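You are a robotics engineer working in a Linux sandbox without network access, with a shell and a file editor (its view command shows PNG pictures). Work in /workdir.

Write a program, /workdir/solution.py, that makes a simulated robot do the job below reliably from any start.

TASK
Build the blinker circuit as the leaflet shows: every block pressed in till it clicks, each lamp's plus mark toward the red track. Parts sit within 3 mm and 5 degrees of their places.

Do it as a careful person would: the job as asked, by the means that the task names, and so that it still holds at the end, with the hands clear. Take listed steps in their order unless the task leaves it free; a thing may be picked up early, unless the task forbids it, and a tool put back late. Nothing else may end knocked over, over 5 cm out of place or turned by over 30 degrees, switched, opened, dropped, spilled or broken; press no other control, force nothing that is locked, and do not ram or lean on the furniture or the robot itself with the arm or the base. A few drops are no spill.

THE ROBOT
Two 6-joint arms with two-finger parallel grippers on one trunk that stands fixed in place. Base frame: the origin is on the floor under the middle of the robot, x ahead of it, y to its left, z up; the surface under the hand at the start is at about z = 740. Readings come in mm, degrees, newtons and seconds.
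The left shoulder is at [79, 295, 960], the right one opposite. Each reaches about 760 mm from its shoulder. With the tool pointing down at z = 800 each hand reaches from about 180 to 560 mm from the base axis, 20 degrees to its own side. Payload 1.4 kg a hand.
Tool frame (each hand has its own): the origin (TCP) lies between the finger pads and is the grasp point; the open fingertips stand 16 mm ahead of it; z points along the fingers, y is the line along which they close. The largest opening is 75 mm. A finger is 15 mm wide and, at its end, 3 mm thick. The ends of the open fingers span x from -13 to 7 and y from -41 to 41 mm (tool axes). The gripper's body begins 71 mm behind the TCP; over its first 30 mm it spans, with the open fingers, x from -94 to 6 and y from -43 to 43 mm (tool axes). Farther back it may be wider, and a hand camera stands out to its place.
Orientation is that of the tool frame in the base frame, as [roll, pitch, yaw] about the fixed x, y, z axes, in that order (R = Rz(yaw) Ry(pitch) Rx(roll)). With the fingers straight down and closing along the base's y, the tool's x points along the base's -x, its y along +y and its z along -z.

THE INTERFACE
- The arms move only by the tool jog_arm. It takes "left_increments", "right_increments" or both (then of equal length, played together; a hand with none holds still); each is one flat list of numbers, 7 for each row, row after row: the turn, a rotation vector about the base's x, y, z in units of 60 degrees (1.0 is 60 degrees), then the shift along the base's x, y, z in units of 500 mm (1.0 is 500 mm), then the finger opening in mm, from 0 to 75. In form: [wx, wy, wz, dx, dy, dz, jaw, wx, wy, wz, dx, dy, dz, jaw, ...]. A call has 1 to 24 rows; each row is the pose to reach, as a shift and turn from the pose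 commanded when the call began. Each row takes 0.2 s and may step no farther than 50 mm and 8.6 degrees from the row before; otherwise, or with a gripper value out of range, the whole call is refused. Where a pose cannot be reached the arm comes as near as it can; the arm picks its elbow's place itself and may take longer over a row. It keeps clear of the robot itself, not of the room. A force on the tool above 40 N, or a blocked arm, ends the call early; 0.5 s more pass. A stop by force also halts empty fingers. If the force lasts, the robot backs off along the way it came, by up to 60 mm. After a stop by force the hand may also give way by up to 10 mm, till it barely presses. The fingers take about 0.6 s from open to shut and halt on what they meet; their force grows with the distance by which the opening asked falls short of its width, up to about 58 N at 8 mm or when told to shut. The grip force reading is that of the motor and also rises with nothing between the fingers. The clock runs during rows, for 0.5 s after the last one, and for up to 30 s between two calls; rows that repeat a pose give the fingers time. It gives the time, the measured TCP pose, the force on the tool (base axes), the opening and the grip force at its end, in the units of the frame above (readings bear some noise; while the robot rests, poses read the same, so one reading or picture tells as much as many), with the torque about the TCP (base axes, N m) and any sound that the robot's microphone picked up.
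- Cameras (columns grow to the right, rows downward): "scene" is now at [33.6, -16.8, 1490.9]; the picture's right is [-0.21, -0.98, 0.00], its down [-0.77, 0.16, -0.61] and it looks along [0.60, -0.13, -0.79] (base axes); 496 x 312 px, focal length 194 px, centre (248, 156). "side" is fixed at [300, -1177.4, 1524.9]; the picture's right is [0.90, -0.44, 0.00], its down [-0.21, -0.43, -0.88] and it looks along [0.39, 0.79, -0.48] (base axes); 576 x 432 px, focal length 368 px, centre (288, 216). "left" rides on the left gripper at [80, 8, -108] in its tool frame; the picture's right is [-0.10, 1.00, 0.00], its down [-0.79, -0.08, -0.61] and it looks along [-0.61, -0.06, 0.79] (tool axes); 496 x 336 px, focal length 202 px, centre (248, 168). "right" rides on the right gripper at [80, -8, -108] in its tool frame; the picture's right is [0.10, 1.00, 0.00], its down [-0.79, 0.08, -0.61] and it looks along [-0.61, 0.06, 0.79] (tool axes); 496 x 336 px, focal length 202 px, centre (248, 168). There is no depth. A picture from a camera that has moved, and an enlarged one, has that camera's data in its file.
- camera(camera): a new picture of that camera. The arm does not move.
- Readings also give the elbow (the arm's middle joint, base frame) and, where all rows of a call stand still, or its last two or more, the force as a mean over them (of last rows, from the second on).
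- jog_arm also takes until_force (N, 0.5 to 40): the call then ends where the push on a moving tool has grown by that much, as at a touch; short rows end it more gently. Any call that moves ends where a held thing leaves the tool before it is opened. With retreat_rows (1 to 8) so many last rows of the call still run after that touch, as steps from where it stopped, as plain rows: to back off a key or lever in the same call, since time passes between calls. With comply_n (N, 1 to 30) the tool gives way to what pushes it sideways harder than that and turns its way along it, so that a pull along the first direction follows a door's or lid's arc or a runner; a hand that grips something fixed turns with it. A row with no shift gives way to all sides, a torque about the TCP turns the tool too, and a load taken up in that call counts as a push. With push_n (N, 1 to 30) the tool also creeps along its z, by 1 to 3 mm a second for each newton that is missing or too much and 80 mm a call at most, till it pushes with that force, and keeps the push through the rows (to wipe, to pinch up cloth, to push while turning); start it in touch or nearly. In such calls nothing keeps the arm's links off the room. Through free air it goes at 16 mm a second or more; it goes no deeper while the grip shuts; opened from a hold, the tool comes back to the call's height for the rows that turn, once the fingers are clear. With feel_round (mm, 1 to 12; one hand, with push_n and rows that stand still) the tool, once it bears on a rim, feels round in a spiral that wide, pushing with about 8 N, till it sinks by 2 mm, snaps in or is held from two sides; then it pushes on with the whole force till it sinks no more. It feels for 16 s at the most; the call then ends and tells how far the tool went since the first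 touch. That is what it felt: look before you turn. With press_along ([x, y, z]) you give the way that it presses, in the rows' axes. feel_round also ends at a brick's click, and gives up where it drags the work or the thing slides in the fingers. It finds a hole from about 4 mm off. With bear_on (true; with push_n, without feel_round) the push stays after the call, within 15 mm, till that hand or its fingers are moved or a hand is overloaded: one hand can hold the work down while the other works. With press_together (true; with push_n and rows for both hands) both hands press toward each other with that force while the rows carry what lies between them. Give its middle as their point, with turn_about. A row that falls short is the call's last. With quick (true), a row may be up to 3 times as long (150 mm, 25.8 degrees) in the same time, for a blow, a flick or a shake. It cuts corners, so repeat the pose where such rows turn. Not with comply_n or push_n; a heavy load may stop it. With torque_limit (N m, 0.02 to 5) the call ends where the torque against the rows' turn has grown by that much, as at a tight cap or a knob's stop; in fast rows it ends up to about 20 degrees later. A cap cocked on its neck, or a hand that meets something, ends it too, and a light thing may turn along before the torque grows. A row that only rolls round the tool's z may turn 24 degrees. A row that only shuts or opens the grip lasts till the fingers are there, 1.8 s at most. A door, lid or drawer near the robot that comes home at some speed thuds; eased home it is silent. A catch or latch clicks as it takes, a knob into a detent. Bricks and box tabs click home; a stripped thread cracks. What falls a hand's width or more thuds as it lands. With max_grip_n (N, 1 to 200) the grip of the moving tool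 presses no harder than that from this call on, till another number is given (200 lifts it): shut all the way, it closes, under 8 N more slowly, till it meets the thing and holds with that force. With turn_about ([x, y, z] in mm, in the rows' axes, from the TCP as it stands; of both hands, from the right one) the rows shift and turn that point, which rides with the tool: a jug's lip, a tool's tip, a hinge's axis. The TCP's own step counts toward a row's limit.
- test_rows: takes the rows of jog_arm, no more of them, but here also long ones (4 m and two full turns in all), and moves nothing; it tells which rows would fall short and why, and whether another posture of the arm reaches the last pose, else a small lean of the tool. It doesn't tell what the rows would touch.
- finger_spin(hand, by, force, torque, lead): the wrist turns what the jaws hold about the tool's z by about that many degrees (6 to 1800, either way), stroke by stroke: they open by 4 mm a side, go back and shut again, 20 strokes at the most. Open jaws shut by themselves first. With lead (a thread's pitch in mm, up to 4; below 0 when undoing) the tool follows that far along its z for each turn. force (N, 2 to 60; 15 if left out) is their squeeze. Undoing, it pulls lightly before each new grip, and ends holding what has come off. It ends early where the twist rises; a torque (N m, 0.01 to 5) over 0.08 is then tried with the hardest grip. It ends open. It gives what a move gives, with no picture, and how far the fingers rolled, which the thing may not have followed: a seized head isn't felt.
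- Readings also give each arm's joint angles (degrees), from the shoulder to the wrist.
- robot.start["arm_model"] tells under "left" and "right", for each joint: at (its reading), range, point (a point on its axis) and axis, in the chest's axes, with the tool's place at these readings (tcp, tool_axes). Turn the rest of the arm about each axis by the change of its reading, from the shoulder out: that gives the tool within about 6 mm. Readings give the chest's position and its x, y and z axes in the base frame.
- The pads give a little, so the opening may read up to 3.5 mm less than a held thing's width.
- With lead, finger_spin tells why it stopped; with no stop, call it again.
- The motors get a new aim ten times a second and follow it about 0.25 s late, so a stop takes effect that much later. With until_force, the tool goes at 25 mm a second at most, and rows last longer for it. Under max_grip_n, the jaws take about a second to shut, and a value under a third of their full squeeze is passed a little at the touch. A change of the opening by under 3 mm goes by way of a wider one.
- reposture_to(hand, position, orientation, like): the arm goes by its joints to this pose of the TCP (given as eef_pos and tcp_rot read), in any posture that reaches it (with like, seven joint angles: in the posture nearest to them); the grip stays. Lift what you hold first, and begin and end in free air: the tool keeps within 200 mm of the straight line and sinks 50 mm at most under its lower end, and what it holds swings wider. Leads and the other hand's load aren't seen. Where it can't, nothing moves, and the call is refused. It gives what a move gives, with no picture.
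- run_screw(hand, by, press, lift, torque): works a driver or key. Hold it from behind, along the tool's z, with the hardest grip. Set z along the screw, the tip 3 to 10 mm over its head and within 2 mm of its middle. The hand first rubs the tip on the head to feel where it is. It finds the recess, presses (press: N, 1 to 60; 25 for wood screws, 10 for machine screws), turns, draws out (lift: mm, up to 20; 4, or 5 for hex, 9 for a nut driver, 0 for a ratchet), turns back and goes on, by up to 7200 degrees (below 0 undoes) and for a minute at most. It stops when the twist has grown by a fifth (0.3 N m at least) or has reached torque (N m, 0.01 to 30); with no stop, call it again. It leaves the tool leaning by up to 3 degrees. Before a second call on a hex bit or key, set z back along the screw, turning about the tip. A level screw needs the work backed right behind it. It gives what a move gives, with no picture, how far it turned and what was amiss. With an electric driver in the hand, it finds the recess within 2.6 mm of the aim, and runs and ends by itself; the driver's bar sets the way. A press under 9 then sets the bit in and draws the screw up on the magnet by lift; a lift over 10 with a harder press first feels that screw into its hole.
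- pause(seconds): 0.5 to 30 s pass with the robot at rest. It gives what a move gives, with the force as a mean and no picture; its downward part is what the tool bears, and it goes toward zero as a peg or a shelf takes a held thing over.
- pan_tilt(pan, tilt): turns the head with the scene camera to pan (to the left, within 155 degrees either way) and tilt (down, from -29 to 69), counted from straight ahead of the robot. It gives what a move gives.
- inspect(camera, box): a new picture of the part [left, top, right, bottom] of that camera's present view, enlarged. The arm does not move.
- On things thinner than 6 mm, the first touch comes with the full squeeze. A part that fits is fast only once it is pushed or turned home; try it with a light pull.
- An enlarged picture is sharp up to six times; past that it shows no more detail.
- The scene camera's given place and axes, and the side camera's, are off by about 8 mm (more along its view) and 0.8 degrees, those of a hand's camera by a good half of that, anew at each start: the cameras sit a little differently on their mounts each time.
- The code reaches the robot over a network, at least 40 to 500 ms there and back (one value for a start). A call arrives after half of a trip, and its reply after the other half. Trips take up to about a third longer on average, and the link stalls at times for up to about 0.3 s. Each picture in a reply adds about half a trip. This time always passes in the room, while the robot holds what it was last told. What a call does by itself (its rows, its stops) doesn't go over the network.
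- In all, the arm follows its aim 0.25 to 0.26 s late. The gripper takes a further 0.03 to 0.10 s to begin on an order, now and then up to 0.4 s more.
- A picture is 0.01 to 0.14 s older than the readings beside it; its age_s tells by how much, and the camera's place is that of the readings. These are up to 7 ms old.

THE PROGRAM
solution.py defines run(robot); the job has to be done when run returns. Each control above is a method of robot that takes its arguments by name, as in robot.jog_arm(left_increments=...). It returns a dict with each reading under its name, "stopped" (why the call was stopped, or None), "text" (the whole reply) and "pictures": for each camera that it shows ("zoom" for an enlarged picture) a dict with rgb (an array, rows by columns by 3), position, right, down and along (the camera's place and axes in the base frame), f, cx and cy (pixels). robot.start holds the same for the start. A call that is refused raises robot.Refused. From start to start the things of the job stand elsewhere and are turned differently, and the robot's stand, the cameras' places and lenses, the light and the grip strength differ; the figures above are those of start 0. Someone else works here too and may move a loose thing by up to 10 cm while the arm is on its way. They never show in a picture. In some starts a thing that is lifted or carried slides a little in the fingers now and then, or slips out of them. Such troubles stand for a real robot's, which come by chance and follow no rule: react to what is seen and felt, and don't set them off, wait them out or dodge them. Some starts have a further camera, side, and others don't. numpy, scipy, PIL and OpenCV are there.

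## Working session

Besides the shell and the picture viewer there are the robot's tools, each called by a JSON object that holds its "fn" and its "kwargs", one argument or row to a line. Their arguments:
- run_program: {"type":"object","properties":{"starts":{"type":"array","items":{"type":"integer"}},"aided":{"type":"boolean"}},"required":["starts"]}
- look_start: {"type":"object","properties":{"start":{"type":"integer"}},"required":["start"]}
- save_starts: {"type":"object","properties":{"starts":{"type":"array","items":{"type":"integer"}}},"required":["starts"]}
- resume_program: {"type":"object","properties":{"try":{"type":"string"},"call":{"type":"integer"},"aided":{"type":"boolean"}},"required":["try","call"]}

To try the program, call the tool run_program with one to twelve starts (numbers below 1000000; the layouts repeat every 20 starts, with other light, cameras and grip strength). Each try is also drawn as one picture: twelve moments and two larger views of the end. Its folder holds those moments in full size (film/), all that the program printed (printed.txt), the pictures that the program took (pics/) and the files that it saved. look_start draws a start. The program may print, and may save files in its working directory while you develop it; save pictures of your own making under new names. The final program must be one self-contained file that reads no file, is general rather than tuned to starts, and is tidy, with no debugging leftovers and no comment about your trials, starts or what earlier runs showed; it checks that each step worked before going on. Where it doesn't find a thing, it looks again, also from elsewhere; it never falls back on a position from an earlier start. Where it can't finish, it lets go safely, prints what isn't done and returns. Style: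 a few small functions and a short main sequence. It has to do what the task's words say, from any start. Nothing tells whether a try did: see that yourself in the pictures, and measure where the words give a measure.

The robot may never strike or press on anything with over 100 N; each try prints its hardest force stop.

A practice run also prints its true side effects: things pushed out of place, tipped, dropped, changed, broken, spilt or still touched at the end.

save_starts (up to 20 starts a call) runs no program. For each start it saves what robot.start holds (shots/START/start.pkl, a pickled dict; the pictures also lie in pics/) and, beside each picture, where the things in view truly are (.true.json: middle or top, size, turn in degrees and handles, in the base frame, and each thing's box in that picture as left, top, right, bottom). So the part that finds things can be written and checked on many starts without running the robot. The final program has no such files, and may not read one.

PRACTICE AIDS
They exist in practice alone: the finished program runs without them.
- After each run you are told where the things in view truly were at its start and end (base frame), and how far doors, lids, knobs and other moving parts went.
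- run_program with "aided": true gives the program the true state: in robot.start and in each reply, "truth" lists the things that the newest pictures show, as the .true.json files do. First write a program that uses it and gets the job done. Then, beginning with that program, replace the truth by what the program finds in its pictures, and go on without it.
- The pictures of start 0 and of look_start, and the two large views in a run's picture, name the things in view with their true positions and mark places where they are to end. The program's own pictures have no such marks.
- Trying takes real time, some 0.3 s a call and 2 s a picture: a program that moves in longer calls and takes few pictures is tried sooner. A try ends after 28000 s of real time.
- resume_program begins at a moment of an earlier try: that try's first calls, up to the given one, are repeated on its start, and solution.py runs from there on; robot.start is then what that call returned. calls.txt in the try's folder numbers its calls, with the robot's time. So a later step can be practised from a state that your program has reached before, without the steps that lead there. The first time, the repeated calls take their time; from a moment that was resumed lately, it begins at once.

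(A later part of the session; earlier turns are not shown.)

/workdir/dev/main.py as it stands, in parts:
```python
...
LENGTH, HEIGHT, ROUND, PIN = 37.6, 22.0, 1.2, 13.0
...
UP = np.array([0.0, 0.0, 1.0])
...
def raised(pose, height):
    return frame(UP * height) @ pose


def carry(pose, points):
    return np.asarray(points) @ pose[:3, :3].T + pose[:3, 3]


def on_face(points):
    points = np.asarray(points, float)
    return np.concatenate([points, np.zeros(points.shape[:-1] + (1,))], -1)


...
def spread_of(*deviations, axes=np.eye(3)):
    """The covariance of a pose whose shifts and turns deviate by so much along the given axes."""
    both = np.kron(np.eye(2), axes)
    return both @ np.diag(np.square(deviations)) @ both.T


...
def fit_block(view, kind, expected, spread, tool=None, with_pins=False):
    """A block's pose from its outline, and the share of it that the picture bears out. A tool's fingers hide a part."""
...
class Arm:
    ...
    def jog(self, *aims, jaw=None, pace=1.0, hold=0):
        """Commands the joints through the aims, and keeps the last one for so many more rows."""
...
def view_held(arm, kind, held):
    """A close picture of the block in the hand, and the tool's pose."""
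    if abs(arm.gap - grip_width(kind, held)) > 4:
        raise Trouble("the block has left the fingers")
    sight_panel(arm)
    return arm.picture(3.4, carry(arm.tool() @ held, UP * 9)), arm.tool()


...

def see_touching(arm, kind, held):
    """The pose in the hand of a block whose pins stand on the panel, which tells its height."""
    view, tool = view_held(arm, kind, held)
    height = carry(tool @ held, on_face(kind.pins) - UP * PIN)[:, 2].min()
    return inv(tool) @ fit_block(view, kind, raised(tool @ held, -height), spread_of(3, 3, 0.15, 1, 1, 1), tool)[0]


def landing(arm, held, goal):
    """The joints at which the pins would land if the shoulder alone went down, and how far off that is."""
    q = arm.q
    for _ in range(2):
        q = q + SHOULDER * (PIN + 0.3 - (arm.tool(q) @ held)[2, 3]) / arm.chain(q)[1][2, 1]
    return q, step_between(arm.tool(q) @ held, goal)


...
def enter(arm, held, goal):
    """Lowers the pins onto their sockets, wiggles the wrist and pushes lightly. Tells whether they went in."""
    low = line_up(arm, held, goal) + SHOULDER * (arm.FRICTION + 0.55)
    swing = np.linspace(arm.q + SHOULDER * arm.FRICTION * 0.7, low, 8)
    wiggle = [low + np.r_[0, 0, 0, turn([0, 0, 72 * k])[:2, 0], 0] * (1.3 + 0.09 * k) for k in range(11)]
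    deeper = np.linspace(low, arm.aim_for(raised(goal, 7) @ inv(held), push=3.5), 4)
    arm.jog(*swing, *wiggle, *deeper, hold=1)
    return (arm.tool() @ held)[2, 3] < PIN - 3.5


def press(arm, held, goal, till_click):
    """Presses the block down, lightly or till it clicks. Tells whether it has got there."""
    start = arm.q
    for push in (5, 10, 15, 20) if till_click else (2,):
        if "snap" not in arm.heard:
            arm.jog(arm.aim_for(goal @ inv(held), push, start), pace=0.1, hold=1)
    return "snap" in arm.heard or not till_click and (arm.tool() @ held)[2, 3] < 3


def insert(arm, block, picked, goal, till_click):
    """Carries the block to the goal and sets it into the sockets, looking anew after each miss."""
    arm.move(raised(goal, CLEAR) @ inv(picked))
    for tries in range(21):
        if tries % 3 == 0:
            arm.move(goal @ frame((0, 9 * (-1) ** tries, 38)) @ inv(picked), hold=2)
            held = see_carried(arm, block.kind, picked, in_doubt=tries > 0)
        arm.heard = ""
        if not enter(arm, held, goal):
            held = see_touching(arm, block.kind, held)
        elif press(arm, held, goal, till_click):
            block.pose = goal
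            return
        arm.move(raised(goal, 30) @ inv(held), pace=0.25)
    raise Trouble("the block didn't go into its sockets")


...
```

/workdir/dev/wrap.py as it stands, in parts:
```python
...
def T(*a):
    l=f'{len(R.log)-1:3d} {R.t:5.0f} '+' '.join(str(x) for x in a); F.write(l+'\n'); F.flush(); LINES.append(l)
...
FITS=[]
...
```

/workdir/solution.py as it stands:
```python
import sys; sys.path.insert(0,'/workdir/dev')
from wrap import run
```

```bash
cd /workdir; cat dev/wrap.py; cat dev/sum.py; ls runs
```

```text
"dev harness: logs every call and traces main's steps into trace.txt"
import sys,pickle,time,traceback,os
sys.path.insert(0,'/workdir/dev')
import numpy as np, cv2, main as M
np.set_printoptions(precision=2,suppress=True,linewidth=220)
class Rec:
    def __init__(s,robot): s.r=robot; s.start=robot.start; s.Refused=robot.Refused; s.log=[('start',{},robot.start)]; s.truth=robot.start.get('truth'); s.t=0
    def __getattr__(s,n):
        def f(**kw):
            r=getattr(s.r,n)(**kw); s.log.append((n,kw,r)); s.t=r.get('t',s.t)
            if r.get('truth'): s.truth=r['truth']
            odd=[l for l in r['text'].split('\n') if not l.startswith(('left_','right_','left j','right j','chest','head','t:','stops so'))] if n not in('camera','inspect') else []
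            if odd: T('!!',odd)
            return r
        return f
R=None; F=None; LINES=[]
def T(*a):
    l=f'{len(R.log)-1:3d} {R.t:5.0f} '+' '.join(str(x) for x in a); F.write(l+'\n'); F.flush(); LINES.append(l)
def p6(P): return M.step_between(np.eye(4),P)
def kname(k): return [n for n,v in M.KINDS.items() if v is k][0]
def draw(view,kind,pose,exp=None,S=1):
    im=view.rgb[...,::-1].astype(np.uint8).copy()
    for P,c in((exp,(255,200,0)),(pose,(255,0,255))):
        if P is None: continue
        eye=M.carry(M.inv(P),view.pose[:3,3]); pts=np.array([e[0] for e in [*M.body_outline(kind,eye),*M.pin_outline(kind,eye)]])
        for u in view.pixels(M.carry(P,pts)): cv2.circle(im,tuple(map(int,np.clip(u*16,-1e5,1e5))),14,c,-1,16,4)
    pins=[(-9.5,0,-13),(9.5,0,-13)] if kind.width<30 else [(9.5,0,-13),(-9.5,9.5,-13),(-9.5,-9.5,-13)]
    for u in view.pixels(M.carry(pose,np.array(pins))): cv2.drawMarker(im,tuple(map(int,np.clip(u+.5,-9999,9999))),(0,255,0),cv2.MARKER_CROSS,5)
    return im
def hook(obj,name,after=None,before=None):
    f=getattr(obj,name,None)
    if f is None: return
    def g(*a,**k):
        b=before(*a,**k) if before else None
        try: r=f(*a,**k)
        except M.Trouble as e:
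            if not getattr(e,'seen',0): e.seen=1; T('TROUBLE in',name,':',e)
            raise
        if after: after(r,b,*a,**k)
        return r
    setattr(obj,name,g)
FITS=[]
def install():
    last={}
    hook(M,'fit_panel',lambda r,b,*a,**k:last.update(marks=len(r[2])))
    hook(M.Arm,'sight',lambda r,b,s,v,*a,**k:T(' sight',s.side[0],r,last['marks'],M.step_between(b,v.pose),v.white.round()),lambda s,v,*a,**k:v.pose.copy())
    hook(M.Arm,'locate',lambda r,b,s,*a:T(' locate',s.side[0],r,last['marks'],p6(s.base)))
    hook(M.Arm,'measure_mount',lambda r,b,s,*a:T(' mount',s.side[0],r,s.mount[:3,3]))
    hook(M,'survey',lambda r,b,arm,pl,bl:T('survey',len(bl),[(kname(x.kind)[:4],*p6(x.pose)[[0,1,5]].round().astype(int).tolist()) for x in bl[b:]]),lambda arm,pl,bl:len(bl))
    hook(M,'plan',lambda r,b,*a:T('PLAN',kname(r[0].kind),r[1].side,'grip',round(np.degrees(np.arctan2(-r[2][0,1],r[2][1,1]))),'to',p6(r[3])[[0,1,5]],r[4:]))
    hook(M,'look_again',lambda r,b,arm,blk,*a:T(' look',r,round(last['share'],2),None if blk.pose is None else M.step_between(b,blk.pose)),lambda arm,blk,*a:blk.pose)
    hook(M,'pick',lambda r,b,arm,blk,grip,*a:T(' picked',arm.gap,M.step_between(M.inv(grip),r)))
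    def fb(r,b,view,kind,exp,spread,*a,**k):
        last.update(fit=(view,kind,r[0],exp),share=r[1]); FITS.append((r[0],exp,r[1]))
    hook(M,'fit_block',fb)
    def sh(r,b,arm,kind,held,*a,**k):
        P=arm.tool()@r; f=min(FITS[b:],key=lambda f:M.norm(f[0]-P)); cv2.imwrite(f'held{len(R.log)-1:03d}.png',draw(last['fit'][0],kind,P,FITS[b][1])); T(' held','in_doubt' not in k,round(FITS[b][2],2),round(f[2],2),M.step_between(arm.tool()@held,arm.tool()@r),'at',p6(arm.tool()@r))
    hook(M,'see_carried',sh,lambda *a,**k:len(FITS)); hook(M,'see_touching',sh,lambda *a,**k:len(FITS))
    hook(M,'line_up',lambda r,b,arm,held,goal,*a:T(' lined',len(R.log)-b,M.landing(arm,held,goal)[1],'h',(arm.tool()@held)[2,3].round(1)),lambda *a:len(R.log))
    hook(M,'enter',lambda r,b,arm,held,goal,*a:T(' enter',r,M.step_between(goal,arm.tool()@held),arm.reply[arm.side+'_contact_force']))
    hook(M,'press',lambda r,b,arm,held,goal,*a:T(' press',r,M.step_between(goal,arm.tool()@held),arm.reply[arm.side+'_contact_force'])); hook(M,'insert'); hook(M,'gather'); hook(M,'install',lambda r,b,*a:T('DONE' if r else 'FAILED',a[2]))
    hook(M.Arm,'jog')
    try:
        import extra; extra.install(M,sys.modules[__name__])
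    except ImportError: pass
def run(robot):
    global R,F
    R=Rec(robot); F=open('trace.txt','w'); install()
    import extra; extra.before(R)
    try: M.run(R)
    except Exception: T(traceback.format_exc()[-700:]); print(LINES[-1][-300:])
    finally:
        import extra; extra.save()
        if type(robot).__name__!='Fake': pickle.dump(R.log,open('log.pkl','wb'))
    print('snaps',sum('snap' in str(r.get('heard','')) for n,k,r in R.log),'misses',sum('enter False' in l for l in LINES),'troubles',sum('TROUBLE' in l for l in LINES))
import sys,re,glob
for d in sum([sorted(glob.glob(f'runs/{a}*')) for a in sys.argv[1:]],[]):
    print('==',d); line=''
    for l in open(d+'/trace.txt'):
        m=re.match(r' *(\d+) +(\d+) +(\S+) ?(.*)',l)
        if not m: continue
        i,t,w,r=m.groups(); f=r.split()
        if w=='PLAN':
            if line: print(line)
            line=f'{i} {t}s '+re.sub(r' resistor| lamp|to \[.*|grip ','',r)+('' if 'True' in r else 'RELAY ')
        elif w=='look': line+=f'L{f[1]}{"" if f[0]=="True" else "!"} '
        elif w=='held': line+=f'{"c" if f[0]=="True" else "h"}{f[1]}'+('' if f[1]==f[2] else '>'+f[2])+' '
        elif w=='lined': line+=f'n{int(f[0])//2}'
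        elif w in('enter',): line+='+ ' if f[0]=='True' else '- '
        elif w=='press': line+='P ' if f[0]=='True' else 'NOPRESS '
        elif w in('TROUBLE','FAILED','Traceback') or w=='!!' and 'snap' not in r: line+=f'[{i} {w} {r[:110]}] '
        elif w=='survey': line+=f'survey{f[0]} '
        elif w=='sight' and f[1]=='False': line+='s! '
    print(line)
002_start13
003_start13
004_start13
005_start13
005_start8
006_start13
007_start13
008_start8
009_start8
010_start8
011_start8
012_start8
013_start8
014_start8
015_start8
016_start8
017_start13
017_start8
018_start8
019_start21
019_start22
020_start8
021_start23
021_start24
022_start23
022_start25
023_start23
023_start25
024_start26
024_start27
025_start28
025_start29
025_start30
025_start31
026_start32
026_start33
026_start34
026_start35
026_start36
026_start37
```

```bash
cd /workdir; cp dev/main.py dev/main_v5.py; grep -n -B12 -A14 "pop" runs/026_start33/trace.txt | cut -c1-200 | head -70; grep -n -B4 -A4 "press False" runs/026_start34/trace.txt | cut -c1-200; cat dev/extra.py
```

```text
100-183   274  held True 0.51 0.51 [-1.72  0.15 11.11  1.49  1.46 -0.37] at [ 6.64 95.23 12.94  1.42  1.23 -0.26]
101-186   277  sight l True 89 [ 0.48  0.54 -1.05  0.17 -0.04 -0.01] [205. 205. 201.]
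102-188   279  sight l True 88 [-0.56 -0.65  0.11 -0.02  0.03 -0.07] [227. 227. 223.]
103-190   280  sight l True 90 [ 0.8   0.53  0.31 -0.03  0.01  0.06] [207. 207. 203.]
104-192   282  sight l True 90 [0.29 0.33 0.05 0.   0.02 0.04] [199. 198. 195.]
105-194   283  sight l True 90 [ 0.09  0.06 -0.06 -0.    0.01  0.03] [212. 212. 208.]
106-196   284  sight l True 90 [ 0.07  0.09 -0.03 -0.    0.01  0.01] [217. 217. 213.]
107-198   286  sight l True 88 [-0.07 -0.14 -0.04  0.01  0.01 -0.01] [206. 207. 202.]
108-200   287  sight l True 88 [-0.09 -0.12 -0.02  0.    0.01 -0.02] [221. 221. 217.]
109-202   289  sight l True 88 [ 0.06 -0.07  0.04 -0.    0.   -0.01] [204. 204. 200.]
110-204   290  sight l True 89 [ 0.05  0.04 -0.01  0.    0.01 -0.02] [212. 211. 207.]
111-206   291  sight l True 88 [-0.27 -0.22 -0.03 -0.    0.01 -0.06] [205. 205. 201.]
112:207   293 !! ['heard: pop']
113-208   293  sight l True 125 [-0.02 -0.1   0.23 -0.01 -0.03 -0.02] [219. 219. 214.]
114-209   297  lined 25 [  3.27  -2.21 -13.31  -0.92  -0.26   0.19] h 19.9
115-210   302 !! ['heard: snap']
116-210   302  enter False [-2.07  0.2  11.68  0.6  -0.01 -0.39] [-0.8, -1.0, 8.5]
117-211   302  sight l True 91 [ 0.64  0.04 -0.11 -0.   -0.07  0.02] [211. 211. 207.]
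118-212   302  held True 0.43 0.43 [ 3.68 -0.16  1.79 -0.54 -1.92  0.43] at [10.24 94.93 13.13  0.02 -2.01  0.1 ]
119:213   304 !! ['heard: pop']
120-215   306  sight l True 153 [-0.3  -0.23  0.16  0.02  0.04 -0.06] [219. 219. 214.]
121-216   306  held False 0.82 0.61 [-1.99  0.2   0.62  0.31 -1.43  0.33] at [ 4.31 88.15 36.39  0.54 -0.92  0.32]
122-218   310  sight l True 145 [ 0.27 -0.18 -0.09  0.02 -0.04  0.  ] [198. 197. 193.]
123-220   314  sight l True 141 [-0.53 -0.44  0.06 -0.01  0.03 -0.08] [205. 204. 200.]
124-222   318  sight l True 137 [ 0.35  0.34 -0.12  0.01 -0.02  0.03] [203. 202. 198.]
125-224   321  sight l True 141 [ 0.14  0.23  0.02 -0.01 -0.01  0.04] [210. 209. 205.]
126-224   321  lined 8 [ -0.29   0.21 -13.31  -0.37   0.52  -0.3 ] h 20.9
127-225   327  enter False [ 2.61 -1.7  15.21 -0.06 -1.12  0.14] [-0.6, -0.9, 9.5]
128-226   327  sight l True 129 [ 0.4   0.21  0.27 -0.06 -0.07  0.02] [202. 201. 197.]
129-227   327  held True 0.83 0.83 [ 1.56 -0.28 -2.21 -0.14  2.8  -0.44] at [12.79 92.8  13.16 -0.24  1.63 -0.41]
130-230   331  sight l True 138 [ 0.24 -0.39  0.01 -0.01  0.03 -0.01] [206. 205. 201.]
131-232   335  sight l True 134 [ 0.04  0.3  -0.05  0.02  0.02  0.  ] [206. 204. 200.]
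132-234   338  sight l True 135 [ 0.02  0.03  0.08 -0.01  0.    0.  ] [213. 212. 207.]
133-234   338  lined 6 [ -0.23   0.38 -13.31  -0.06   0.49   0.07] h 19.4
215-400   590  sight r True 41 [-0.92  0.5   0.05 -0.   -0.    0.05] [220. 214. 201.]
216-402   593  sight r True 42 [-0.14  0.09 -0.3  -0.01  0.02  0.01] [217. 211. 197.]
217-402   593  lined 4 [ -0.07  -0.12 -13.3   -0.3    0.15   0.05] h 21.7
218-403   599  enter True [ 0.77  0.79  3.39  0.26  0.04 -0.05] [-2.0, -2.5, 2.0]
219:404   600  press False [ 0.18  0.89  3.14  0.22 -0.02 -0.02] [1.5, 1.1, 6.1]
220-407   603  sight r True 41 [ 0.57 -0.47 -0.34 -0.03  0.02 -0.05] [216. 209. 197.]
221-409   607  sight r True 43 [ 0.26  0.05  0.25 -0.02 -0.04 -0.04] [212. 206. 192.]
222-411   611  sight r True 43 [-0.1   0.15  0.24 -0.   -0.02 -0.05] [216. 209. 197.]
223-413   614  sight r True 42 [ 0.07 -0.07 -0.02 -0.01 -0.02 -0.  ] [224. 215. 204.]
224-413   614  lined 8 [ -0.28  -0.2  -13.3   -0.11   0.21   0.03] h 15.4
225-414   620  enter True [ 2.38 -0.45  3.17  0.36 -0.22 -0.25] [0.0, 0.5, 4.9]
226:415   621  press False [ 1.53  0.67  3.04  0.39 -0.13 -0.09] [-4.5, -6.1, 3.8]
227-418   624  sight r True 43 [-0.07  0.3  -0.04 -0.    0.04  0.  ] [224. 216. 203.]
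228-420   628  sight r True 43 [ 0.15 -0.24  0.07 -0.02 -0.04 -0.04] [226. 219. 208.]
229-420   628  lined 4 [  0.11  -0.08 -13.3   -0.31   0.31   0.  ] h 15.4
230-421   634  enter True [ 1.58  0.29  3.28  0.14 -0.18 -0.06] [-4.1, -5.7, 2.5]
231:422   635  press False [ 0.53  0.75  3.18  0.22 -0.15 -0.01] [0.6, 1.3, 5.1]
232-425   638  sight r True 46 [-0.52  0.17 -0.2  -0.02  0.06  0.03] [225. 217. 205.]
233-426   638  held False 0.79 0.62 [-0.2  -2.   -0.38  1.27 -0.28  0.18] at [-86.14 131.85  29.31   0.33   0.15  90.18]
234-428   642  sight r True 43 [ 0.79  0.04  0.2  -0.02 -0.08 -0.01] [227. 220. 207.]
235-430   646  sight r True 40 [-0.34  0.14  0.03 -0.01  0.01 -0.03] [200. 194. 181.]
import pickle, copy, cv2
import numpy as np
VIEWS=[]; ATT=[]
def before(R):
    p=R.start['pictures'].get('scene')
    if p is None or not LEAF: return
    import main as M
    v=M.View(p); u=v.pixels(np.array([[x,y,z] for x,z in((600,745),(760,960)) for y in(-330,260)],float))
    box=np.r_[u.min(0).clip(0),np.minimum(u.max(0),v.rgb.shape[1::-1])].astype(int).tolist()
    try: cv2.imwrite('leaflet.png',R.inspect(camera='scene',box=box)['pictures']['zoom']['rgb'][...,::-1])
    except Exception as e: pass
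LEAF=False
def install(M,W):
    def keep(r,b,view,kind,floor,*a,**k):
        if not VIEWS or VIEWS[-1][2] is not view: VIEWS.append(('find',len(W.R.log)-1,view,W.kname(kind),floor))
    W.hook(M,'find_blocks',keep)
    def keep2(r,b,view,kind,exp,spread,tool=None,*a,**k):
        if tool is not None and VIEWS[-1][2] is not view: VIEWS.append(('held',len(W.R.log)-1,view,W.kname(kind),exp,r[0],tool))
    W.hook(M,'fit_block',keep2)
    def lu(r,b,arm,held,goal,*a):
        ATT.append(dict(i=len(W.R.log)-1,side=arm.side,land=arm.tool(r),hover=arm.tool(),held=held,goal=goal,q=r,calls=len(W.R.log)-b))
    W.hook(M,'line_up',lu,lambda *a:len(W.R.log))
    def en(r,b,arm,held,goal,*a): ATT[-1].update(ok=r,end=arm.tool(),qend=arm.q.copy())
    W.hook(M,'enter',en)
def save(): pickle.dump(VIEWS,open('views.pkl','wb')); pickle.dump(ATT,open('att.pkl','wb'))
```

```bash
cd /workdir; python3 - <<'EOF'
s=open('dev/main.py').read()
old=s[s.index('def see_touching('):s.index('def landing(')]
new='''def is_in(arm, held):
    """Whether the pins of the block in the hand have sunk into sockets."""
    return "snap" in arm.heard or (arm.tool() @ held)[2, 3] < PIN - 3.5


def see_touching(arm, kind, held):
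    """The pose in the hand of a block whose pins stand on the panel, which tells its height."""
    view, tool = view_held(arm, kind, held)
    if is_in(arm, held):
        return held
    height = carry(tool @ held, on_face(kind.pins) - UP * PIN)[:, 2].min()
    return inv(tool) @ fit_block(view, kind, raised(tool @ held, -height), spread_of(3, 3, 0.15, 1, 1, 1), tool)[0]


'''
s=s.replace(old,new)
s=s.replace('''    arm.jog(*swing, *wiggle, *deeper, hold=1)
    return (arm.tool() @ held)[2, 3] < PIN - 3.5
''','''    arm.jog(*swing, *wiggle, *deeper, hold=1)
    return is_in(arm, held)
''')
s=s.replace('''(arm.tool() @ held)[2, 3] < 3
''','''(arm.tool() @ held)[2, 3] < 5.5
''')
s=s.replace('''        elif press(arm, held, goal, till_click):
''','''        if is_in(arm, held) and press(arm, held, goal, till_click):
''')
open('dev/main.py','w').write(s)
w=open('dev/wrap.py').read()
w=w.replace('''        P=arm.tool()@r; f=min(FITS[b:]''','''        if len(FITS)==b: T(' sunk later'); return
        P=arm.tool()@r; f=min(FITS[b:]''')
open('dev/wrap.py','w').write(w)
EOF
diff dev/main_v5.py dev/main.py; awk 'length>120' dev/main.py; python3 -m pyflakes dev/main.py; python3 dev/sum.py 026_start33 026_start34
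```

```text
745a746,750
> def is_in(arm, held):
>     """Whether the pins of the block in the hand have sunk into sockets."""
>     return "snap" in arm.heard or (arm.tool() @ held)[2, 3] < PIN - 3.5
> 
> 
748a754,755
>     if is_in(arm, held):
>         return held
798c805
<     return (arm.tool() @ held)[2, 3] < PIN - 3.5
---
>     return is_in(arm, held)
807c814
<     return "snap" in arm.heard or not till_click and (arm.tool() @ held)[2, 3] < 3
---
>     return "snap" in arm.heard or not till_click and (arm.tool() @ held)[2, 3] < 5.5
820c827
<         elif press(arm, held, goal, till_click):
---
>         if is_in(arm, held) and press(arm, held, goal, till_click):
== runs/026_start33
survey6 survey12 
36 47s transistor left 0 L0.88 h0.78 n3+ P 
62 85s transistor right 0 L0.81 h0.78 n3+ P 
88 126s capacitor right 0 L0.71 h0.66 n2+ P 
110 158s capacitor left 180 L0.73 h0.69 n4- c0.66 n4+ P 
150 222s yellow left 0 s! L0.73 h0.81 n2- c0.74 n4- c0.51 [207 !! ['heard: pop']] n12- c0.43 [213 !! ['heard: pop']] h0.82>0.61 n4- c0.83 n3+ P 
240 350s yellow right 0 L0.67 h0.75 n3+ P 
265 387s blue right 180 s! L0.83 h0.8 n4- c0.87 n4+ P 
304 450s blue left 180 L0.76 h0.8 n6- c0.85 n3+ P 
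346 516s green left 180 RELAY L0.57 h0.71 n3- c0.71 n2+ P 
379 566s green right 0 L0.72 h0.79 n2- c0.89 n2+ P 
411 617s red right 90 RELAY L0.38 h0.82 n4+ P 
438 660s red left 0 L0.79 h0.7 n2- c0.82 n3+ P 
472 713s key right 0 RELAY L0.69 h0.81 n2- c0.66 n4+ P 
508 772s key left 180 L0.79 h0.72 n6- c0.6 n9+ P 
562 854s link left 180 L0.65 h0.73 n3+ P 
== runs/026_start34
survey6 survey12 
36 45s transistor left 0 L0.78 h0.74 n2+ P 
60 78s transistor right 0 L0.75 h0.84 n4+ P 
88 120s capacitor right 0 L0.61 h0.79 n2- c0.74 n5+ P 
125 176s capacitor left 180 L0.71 h0.71 n5- c0.59 n2+ P 
163 235s yellow left 0 s! L0.63 h0.67 n5+ P 
192 280s yellow right 0 L0.65 h0.89 n4- c0.75 n2+ P 
228 333s blue right 180 s! L0.75 h0.75 n2+ P 
251 366s blue left 0 L0.75 h0.73 n2+ P 
274 398s green left 180 RELAY L0.64 h0.73 n7+ P 
307 448s green right 0 L0.73 h0.79 n4+ P 
335 491s red right 90 RELAY L0.26 h0.27>0.75 n3+ P 
359 530s red left 0 L0.78 h0.78 n3+ P 
384 569s key right 0 RELAY L0.7 h0.67 n2+ NOPRESS n4+ NOPRESS n2+ NOPRESS h0.79>0.62 n7- c0.83 n3- c0.9 n4+ P 
468 713s key left 180 L0.68 h0.69 n7- c0.62 n5+ P 
515 784s link left 180 L0.54 h0.66 n3+ P 
python3.13: No module named pyflakes
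```

```bash
cd /workdir; cp solution.py dev/wrapper_solution.py; cp dev/main.py solution.py; python3 -c "import solution; print(solution.run)"; grep -n "open(\|pickle\|truth\|imwrite" solution.py; df -h /workdir | tail -1; nproc
```

```text
<function run at 0x7f3e8216ede0>
/dev/vda        252G  1.8G   80G   3% /
2
```

{"fn": "run_program", "kwargs": {
  "starts": [38,39,40,41,42]
}}

```text
start 38: the program ran to its end; ended at 772 s after 445 calls; force stops 0; side effects: none; picture: runs/027_start38/film.png
truly, at the start (base frame, mm): transistor block middle [496.0, 215.0, 774.0], turned -90.0 degrees; transistor block middle [336.0, -321.0, 774.0], turned 0.0 degrees; capacitor block middle [336.0, 215.0, 776.0], turned -90.0 degrees; capacitor block middle [496.0, -321.0, 776.0], turned -90.0 degrees; yellow resistor block middle [416.0, -255.0, 773.0], turned -90.0 degrees; yellow resistor block middle [336.0, 281.0, 773.0], turned 0.0 degrees; blue resistor block middle [416.0, 281.0, 773.0], turned -90.0 degrees; blue resistor block middle [496.0, -255.0, 773.0], turned 0.0 degrees; red lamp block middle [416.0, -321.0, 776.0], turned -90.0 degrees; green lamp block middle [416.0, 215.0, 776.0], turned 0.0 degrees; key block middle [336.0, -255.0, 774.0], turned -90.0 degrees; bridge block middle [496.0, 281.0, 770.0], turned -90.0 degrees; socket panel middle [426.0, -20.0, 762.0], turned -90.0 degrees; blue work board middle [416.0, -20.0, 753.0], turned -90.0 degrees; red banana plug middle [520.0, 360.0, 746.0], turned 94.0 degrees; red banana plug middle [520.0, 400.0, 746.0], turned 117.0 degrees
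truly, at the end (base frame, mm): transistor block middle [376.0, 75.0, 782.0], turned -90.0 degrees; transistor block middle [376.0, -155.0, 782.0], turned -90.0 degrees; capacitor block middle [406.0, 28.0, 784.0], turned -90.0 degrees; capacitor block middle [406.0, -108.0, 784.0], turned -90.0 degrees; yellow resistor block middle [434.0, -155.0, 781.0], turned -91.0 degrees; yellow resistor block middle [434.0, 75.0, 781.0], turned -89.0 degrees; blue resistor block middle [466.0, -10.0, 781.0], turned -90.0 degrees; blue resistor block middle [466.0, -70.0, 781.0], turned 90.0 degrees; red lamp block middle [484.0, 75.0, 784.0], turned -90.0 degrees; green lamp block middle [484.0, -155.0, 784.0], turned -89.0 degrees; key block middle [518.0, 118.0, 783.0], turned -89.0 degrees; bridge block middle [334.0, 118.0, 779.0], turned -91.0 degrees; red banana plug middle [520.0, 360.0, 746.0], turned 94.0 degrees; red banana plug middle [520.0, 400.0, 746.0], turned 117.0 degrees; knurled nut middle [519.0, -445.0, 757.0], turned 180.0 degrees; yellow banana plug middle [520.0, 424.0, 746.0], turned -95.0 degrees
All blocks have clicked in.

start 39: the program ran to its end; ended at 657 s after 448 calls; force stops 0; side effects: none; picture: runs/027_start39/film.png
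truly, at the start (base frame, mm): transistor block middle [496.0, 215.0, 774.0], turned -90.0 degrees; transistor block middle [336.0, -321.0, 774.0], turned 0.0 degrees; capacitor block middle [336.0, 215.0, 776.0], turned -90.0 degrees; capacitor block middle [496.0, -321.0, 776.0], turned -90.0 degrees; yellow resistor block middle [416.0, -255.0, 773.0], turned -90.0 degrees; yellow resistor block middle [336.0, 281.0, 773.0], turned 0.0 degrees; blue resistor block middle [416.0, 281.0, 773.0], turned -90.0 degrees; blue resistor block middle [496.0, -255.0, 773.0], turned 0.0 degrees; red lamp block middle [416.0, -321.0, 776.0], turned -90.0 degrees; green lamp block middle [416.0, 215.0, 776.0], turned 0.0 degrees; key block middle [336.0, -255.0, 774.0], turned -90.0 degrees; bridge block middle [496.0, 281.0, 770.0], turned -90.0 degrees; socket panel middle [426.0, -20.0, 762.0], turned -90.0 degrees; blue work board middle [416.0, -20.0, 753.0], turned -90.0 degrees; red banana plug middle [520.0, 360.0, 746.0], turned 94.0 degrees; red banana plug middle [520.0, 400.0, 746.0], turned 117.0 degrees
truly, at the end (base frame, mm): transistor block middle [376.0, 75.0, 782.0], turned -90.0 degrees; transistor block middle [375.0, -155.0, 782.0], turned -90.0 degrees; capacitor block middle [406.0, 28.0, 784.0], turned -90.0 degrees; capacitor block middle [405.0, -108.0, 784.0], turned -90.0 degrees; yellow resistor block middle [433.0, -155.0, 781.0], turned -90.0 degrees; yellow resistor block middle [434.0, 75.0, 781.0], turned -90.0 degrees; blue resistor block middle [466.0, -10.0, 781.0], turned -90.0 degrees; blue resistor block middle [465.0, -70.0, 781.0], turned 90.0 degrees; red lamp block middle [484.0, 75.0, 784.0], turned -90.0 degrees; green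 lamp block middle [483.0, -155.0, 784.0], turned -90.0 degrees; key block middle [518.0, 118.0, 783.0], turned -90.0 degrees; bridge block middle [334.0, 118.0, 779.0], turned -90.0 degrees; knurled nut middle [519.0, -445.0, 757.0], turned 180.0 degrees; socket panel middle [426.0, -20.0, 762.0], turned -90.0 degrees; blue work board middle [416.0, -20.0, 753.0], turned -90.0 degrees; red patch lead middle [670.0, 380.0, 742.0]
All blocks have clicked in.

start 40: the program ran to its end; ended at 617 s after 438 calls; force stops 0; side effects: none; picture: runs/027_start40/film.png
truly, at the start (base frame, mm): transistor block middle [496.0, 215.0, 774.0], turned -90.0 degrees; transistor block middle [336.0, -321.0, 774.0], turned 0.0 degrees; capacitor block middle [336.0, 215.0, 776.0], turned -90.0 degrees; capacitor block middle [496.0, -321.0, 776.0], turned -90.0 degrees; yellow resistor block middle [416.0, -255.0, 773.0], turned -90.0 degrees; yellow resistor block middle [336.0, 281.0, 773.0], turned 0.0 degrees; blue resistor block middle [416.0, 281.0, 773.0], turned -90.0 degrees; blue resistor block middle [496.0, -255.0, 773.0], turned 0.0 degrees; red lamp block middle [416.0, -321.0, 776.0], turned -90.0 degrees; green lamp block middle [416.0, 215.0, 776.0], turned 0.0 degrees; key block middle [336.0, -255.0, 774.0], turned -90.0 degrees; bridge block middle [496.0, 281.0, 770.0], turned -90.0 degrees; socket panel middle [426.0, -20.0, 762.0], turned -90.0 degrees; blue work board middle [416.0, -20.0, 753.0], turned -90.0 degrees; red banana plug middle [520.0, 360.0, 746.0], turned 94.0 degrees; red banana plug middle [520.0, 400.0, 746.0], turned 117.0 degrees
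truly, at the end (base frame, mm): transistor block middle [376.0, 75.0, 782.0], turned -90.0 degrees; transistor block middle [375.0, -155.0, 782.0], turned -90.0 degrees; capacitor block middle [406.0, 28.0, 784.0], turned -90.0 degrees; capacitor block middle [405.0, -108.0, 784.0], turned -90.0 degrees; yellow resistor block middle [433.0, -155.0, 781.0], turned -91.0 degrees; yellow resistor block middle [434.0, 75.0, 781.0], turned -90.0 degrees; blue resistor block middle [466.0, -10.0, 781.0], turned -90.0 degrees; blue resistor block middle [466.0, -70.0, 781.0], turned 90.0 degrees; red lamp block middle [484.0, 75.0, 784.0], turned -90.0 degrees; green lamp block middle [483.0, -155.0, 784.0], turned -90.0 degrees; key block middle [518.0, 118.0, 783.0], turned -91.0 degrees; bridge block middle [334.0, 118.0, 779.0], turned -91.0 degrees; red banana plug middle [520.0, 360.0, 746.0], turned 94.0 degrees; red banana plug middle [520.0, 400.0, 746.0], turned 117.0 degrees; knurled nut middle [519.0, -445.0, 757.0], turned 180.0 degrees; yellow banana plug middle [520.0, 424.0, 746.0], turned -95.0 degrees
All blocks have clicked in.

start 41: the program ran to its end; ended at 708 s after 470 calls; force stops 0; side effects: none; picture: runs/027_start41/film.png
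truly, at the start (base frame, mm): transistor block middle [496.0, 215.0, 774.0], turned -90.0 degrees; transistor block middle [336.0, -321.0, 774.0], turned 0.0 degrees; capacitor block middle [336.0, 215.0, 776.0], turned -90.0 degrees; capacitor block middle [496.0, -321.0, 776.0], turned -90.0 degrees; yellow resistor block middle [416.0, -255.0, 773.0], turned -90.0 degrees; yellow resistor block middle [336.0, 281.0, 773.0], turned 0.0 degrees; blue resistor block middle [416.0, 281.0, 773.0], turned -90.0 degrees; blue resistor block middle [496.0, -255.0, 773.0], turned 0.0 degrees; red lamp block middle [416.0, -321.0, 776.0], turned -90.0 degrees; green lamp block middle [416.0, 215.0, 776.0], turned 0.0 degrees; key block middle [336.0, -255.0, 774.0], turned -90.0 degrees; bridge block middle [496.0, 281.0, 770.0], turned -90.0 degrees; socket panel middle [426.0, -20.0, 762.0], turned -90.0 degrees; blue work board middle [416.0, -20.0, 753.0], turned -90.0 degrees; red banana plug middle [520.0, 360.0, 746.0], turned 94.0 degrees; red banana plug middle [520.0, 400.0, 746.0], turned 117.0 degrees
truly, at the end (base frame, mm): transistor block middle [376.0, 75.0, 782.0], turned -90.0 degrees; transistor block middle [376.0, -155.0, 782.0], turned -90.0 degrees; capacitor block middle [406.0, 28.0, 784.0], turned -90.0 degrees; capacitor block middle [406.0, -108.0, 784.0], turned -90.0 degrees; yellow resistor block middle [434.0, -155.0, 781.0], turned -90.0 degrees; yellow resistor block middle [434.0, 75.0, 781.0], turned -90.0 degrees; blue resistor block middle [466.0, -10.0, 781.0], turned -90.0 degrees; blue resistor block middle [466.0, -70.0, 781.0], turned 90.0 degrees; red lamp block middle [484.0, 75.0, 784.0], turned -90.0 degrees; green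 lamp block middle [484.0, -155.0, 784.0], turned -90.0 degrees; key block middle [518.0, 118.0, 783.0], turned -90.0 degrees; bridge block middle [334.0, 118.0, 779.0], turned -90.0 degrees; knurled nut middle [519.0, -445.0, 757.0], turned 180.0 degrees; socket panel middle [426.0, -20.0, 762.0], turned -90.0 degrees; blue work board middle [416.0, -20.0, 753.0], turned -90.0 degrees; red patch lead middle [670.0, 380.0, 742.0]
All blocks have clicked in.

start 42: the program ran to its end; ended at 636 s after 451 calls; force stops 0; side effects: none; picture: runs/027_start42/film.png
truly, at the start (base frame, mm): transistor block middle [496.0, 215.0, 774.0], turned -90.0 degrees; transistor block middle [336.0, -321.0, 774.0], turned 0.0 degrees; capacitor block middle [336.0, 215.0, 776.0], turned -90.0 degrees; capacitor block middle [496.0, -321.0, 776.0], turned -90.0 degrees; yellow resistor block middle [416.0, -255.0, 773.0], turned -90.0 degrees; yellow resistor block middle [336.0, 281.0, 773.0], turned 0.0 degrees; blue resistor block middle [416.0, 281.0, 773.0], turned -90.0 degrees; blue resistor block middle [496.0, -255.0, 773.0], turned 0.0 degrees; red lamp block middle [416.0, -321.0, 776.0], turned -90.0 degrees; green lamp block middle [416.0, 215.0, 776.0], turned 0.0 degrees; key block middle [336.0, -255.0, 774.0], turned -90.0 degrees; bridge block middle [496.0, 281.0, 770.0], turned -90.0 degrees; socket panel middle [426.0, -20.0, 762.0], turned -90.0 degrees; blue work board middle [416.0, -20.0, 753.0], turned -90.0 degrees; red banana plug middle [520.0, 360.0, 746.0], turned 94.0 degrees; red banana plug middle [520.0, 400.0, 746.0], turned 117.0 degrees
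truly, at the end (base frame, mm): transistor block middle [376.0, 75.0, 782.0], turned -90.0 degrees; transistor block middle [376.0, -155.0, 782.0], turned -90.0 degrees; capacitor block middle [406.0, 28.0, 784.0], turned -90.0 degrees; capacitor block middle [406.0, -108.0, 784.0], turned -90.0 degrees; yellow resistor block middle [434.0, -155.0, 781.0], turned -90.0 degrees; yellow resistor block middle [434.0, 75.0, 781.0], turned -90.0 degrees; blue resistor block middle [466.0, -10.0, 781.0], turned -90.0 degrees; blue resistor block middle [466.0, -70.0, 781.0], turned 90.0 degrees; red lamp block middle [484.0, 75.0, 784.0], turned -90.0 degrees; green lamp block middle [484.0, -155.0, 784.0], turned -90.0 degrees; key block middle [518.0, 118.0, 783.0], turned -90.0 degrees; bridge block middle [334.0, 118.0, 779.0], turned -90.0 degrees; knurled nut middle [519.0, -445.0, 757.0], turned -180.0 degrees; socket panel middle [426.0, -20.0, 762.0], turned -90.0 degrees; blue work board middle [416.0, -20.0, 753.0], turned -90.0 degrees; red patch lead middle [670.0, 380.0, 742.0]
All blocks have clicked in.
```

View /workdir/runs/027_start38/film.png

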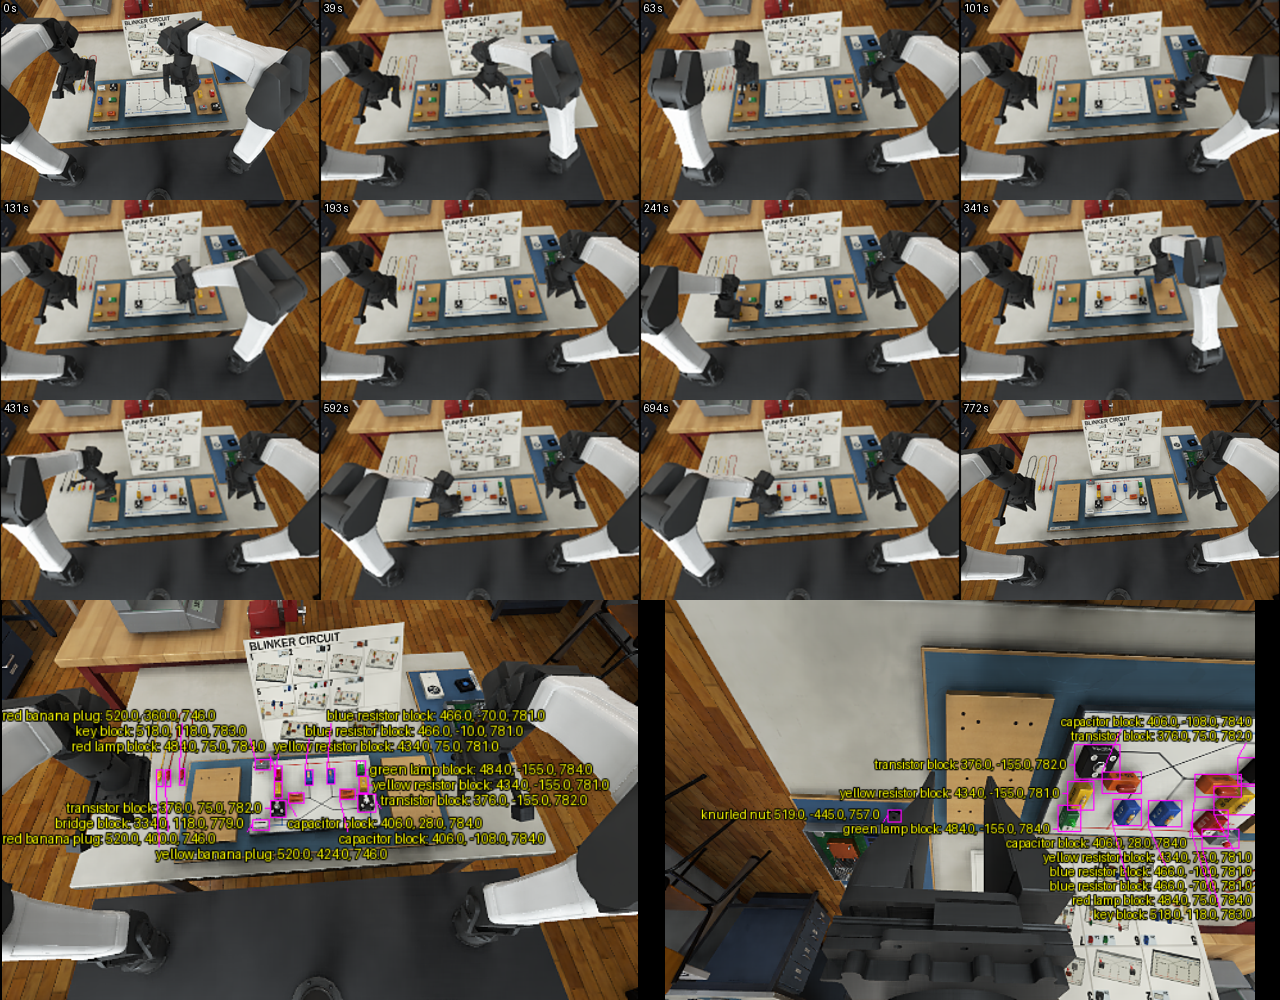

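```bash
cd /workdir; ls runs/027_start38 runs/027_start38/film; head -30 runs/027_start38/calls.txt | cut -c1-220; for d in runs/027*; do echo $d; cat $d/printed.txt; done
```

```text
runs/027_start38:
calls.txt
film
film.png
pics
printed.txt
solution.py

runs/027_start38/film:
00_0s.png
01_39s.png
02_63s.png
03_101s.png
04_131s.png
05_193s.png
06_241s.png
07_341s.png
08_431s.png
09_592s.png
10_694s.png
11_772s.png
1 2.3 s jog_arm
2 4.5 s jog_arm
3 4.9 s camera
4 8.7 s jog_arm
5 9.1 s inspect
6 11.5 s jog_arm
7 11.8 s inspect
8 13.8 s jog_arm
9 14.2 s inspect
10 17.4 s jog_arm
11 17.7 s camera
12 21.5 s jog_arm
13 21.8 s camera
14 24.2 s jog_arm
15 24.5 s camera
16 26.6 s jog_arm
17 27.0 s camera
18 27.6 s inspect
19 29.9 s jog_arm
20 32.4 s jog_arm
21 32.7 s camera
22 36.2 s jog_arm
23 36.6 s inspect
24 39.0 s jog_arm
25 39.4 s inspect
26 41.4 s jog_arm
27 41.7 s inspect
28 44.9 s jog_arm
29 45.2 s camera
30 49.0 s jog_arm
runs/027_start38
All blocks have clicked in.
runs/027_start39
All blocks have clicked in.
runs/027_start40
All blocks have clicked in.
runs/027_start41
All blocks have clicked in.
runs/027_start42
All blocks have clicked in.
```

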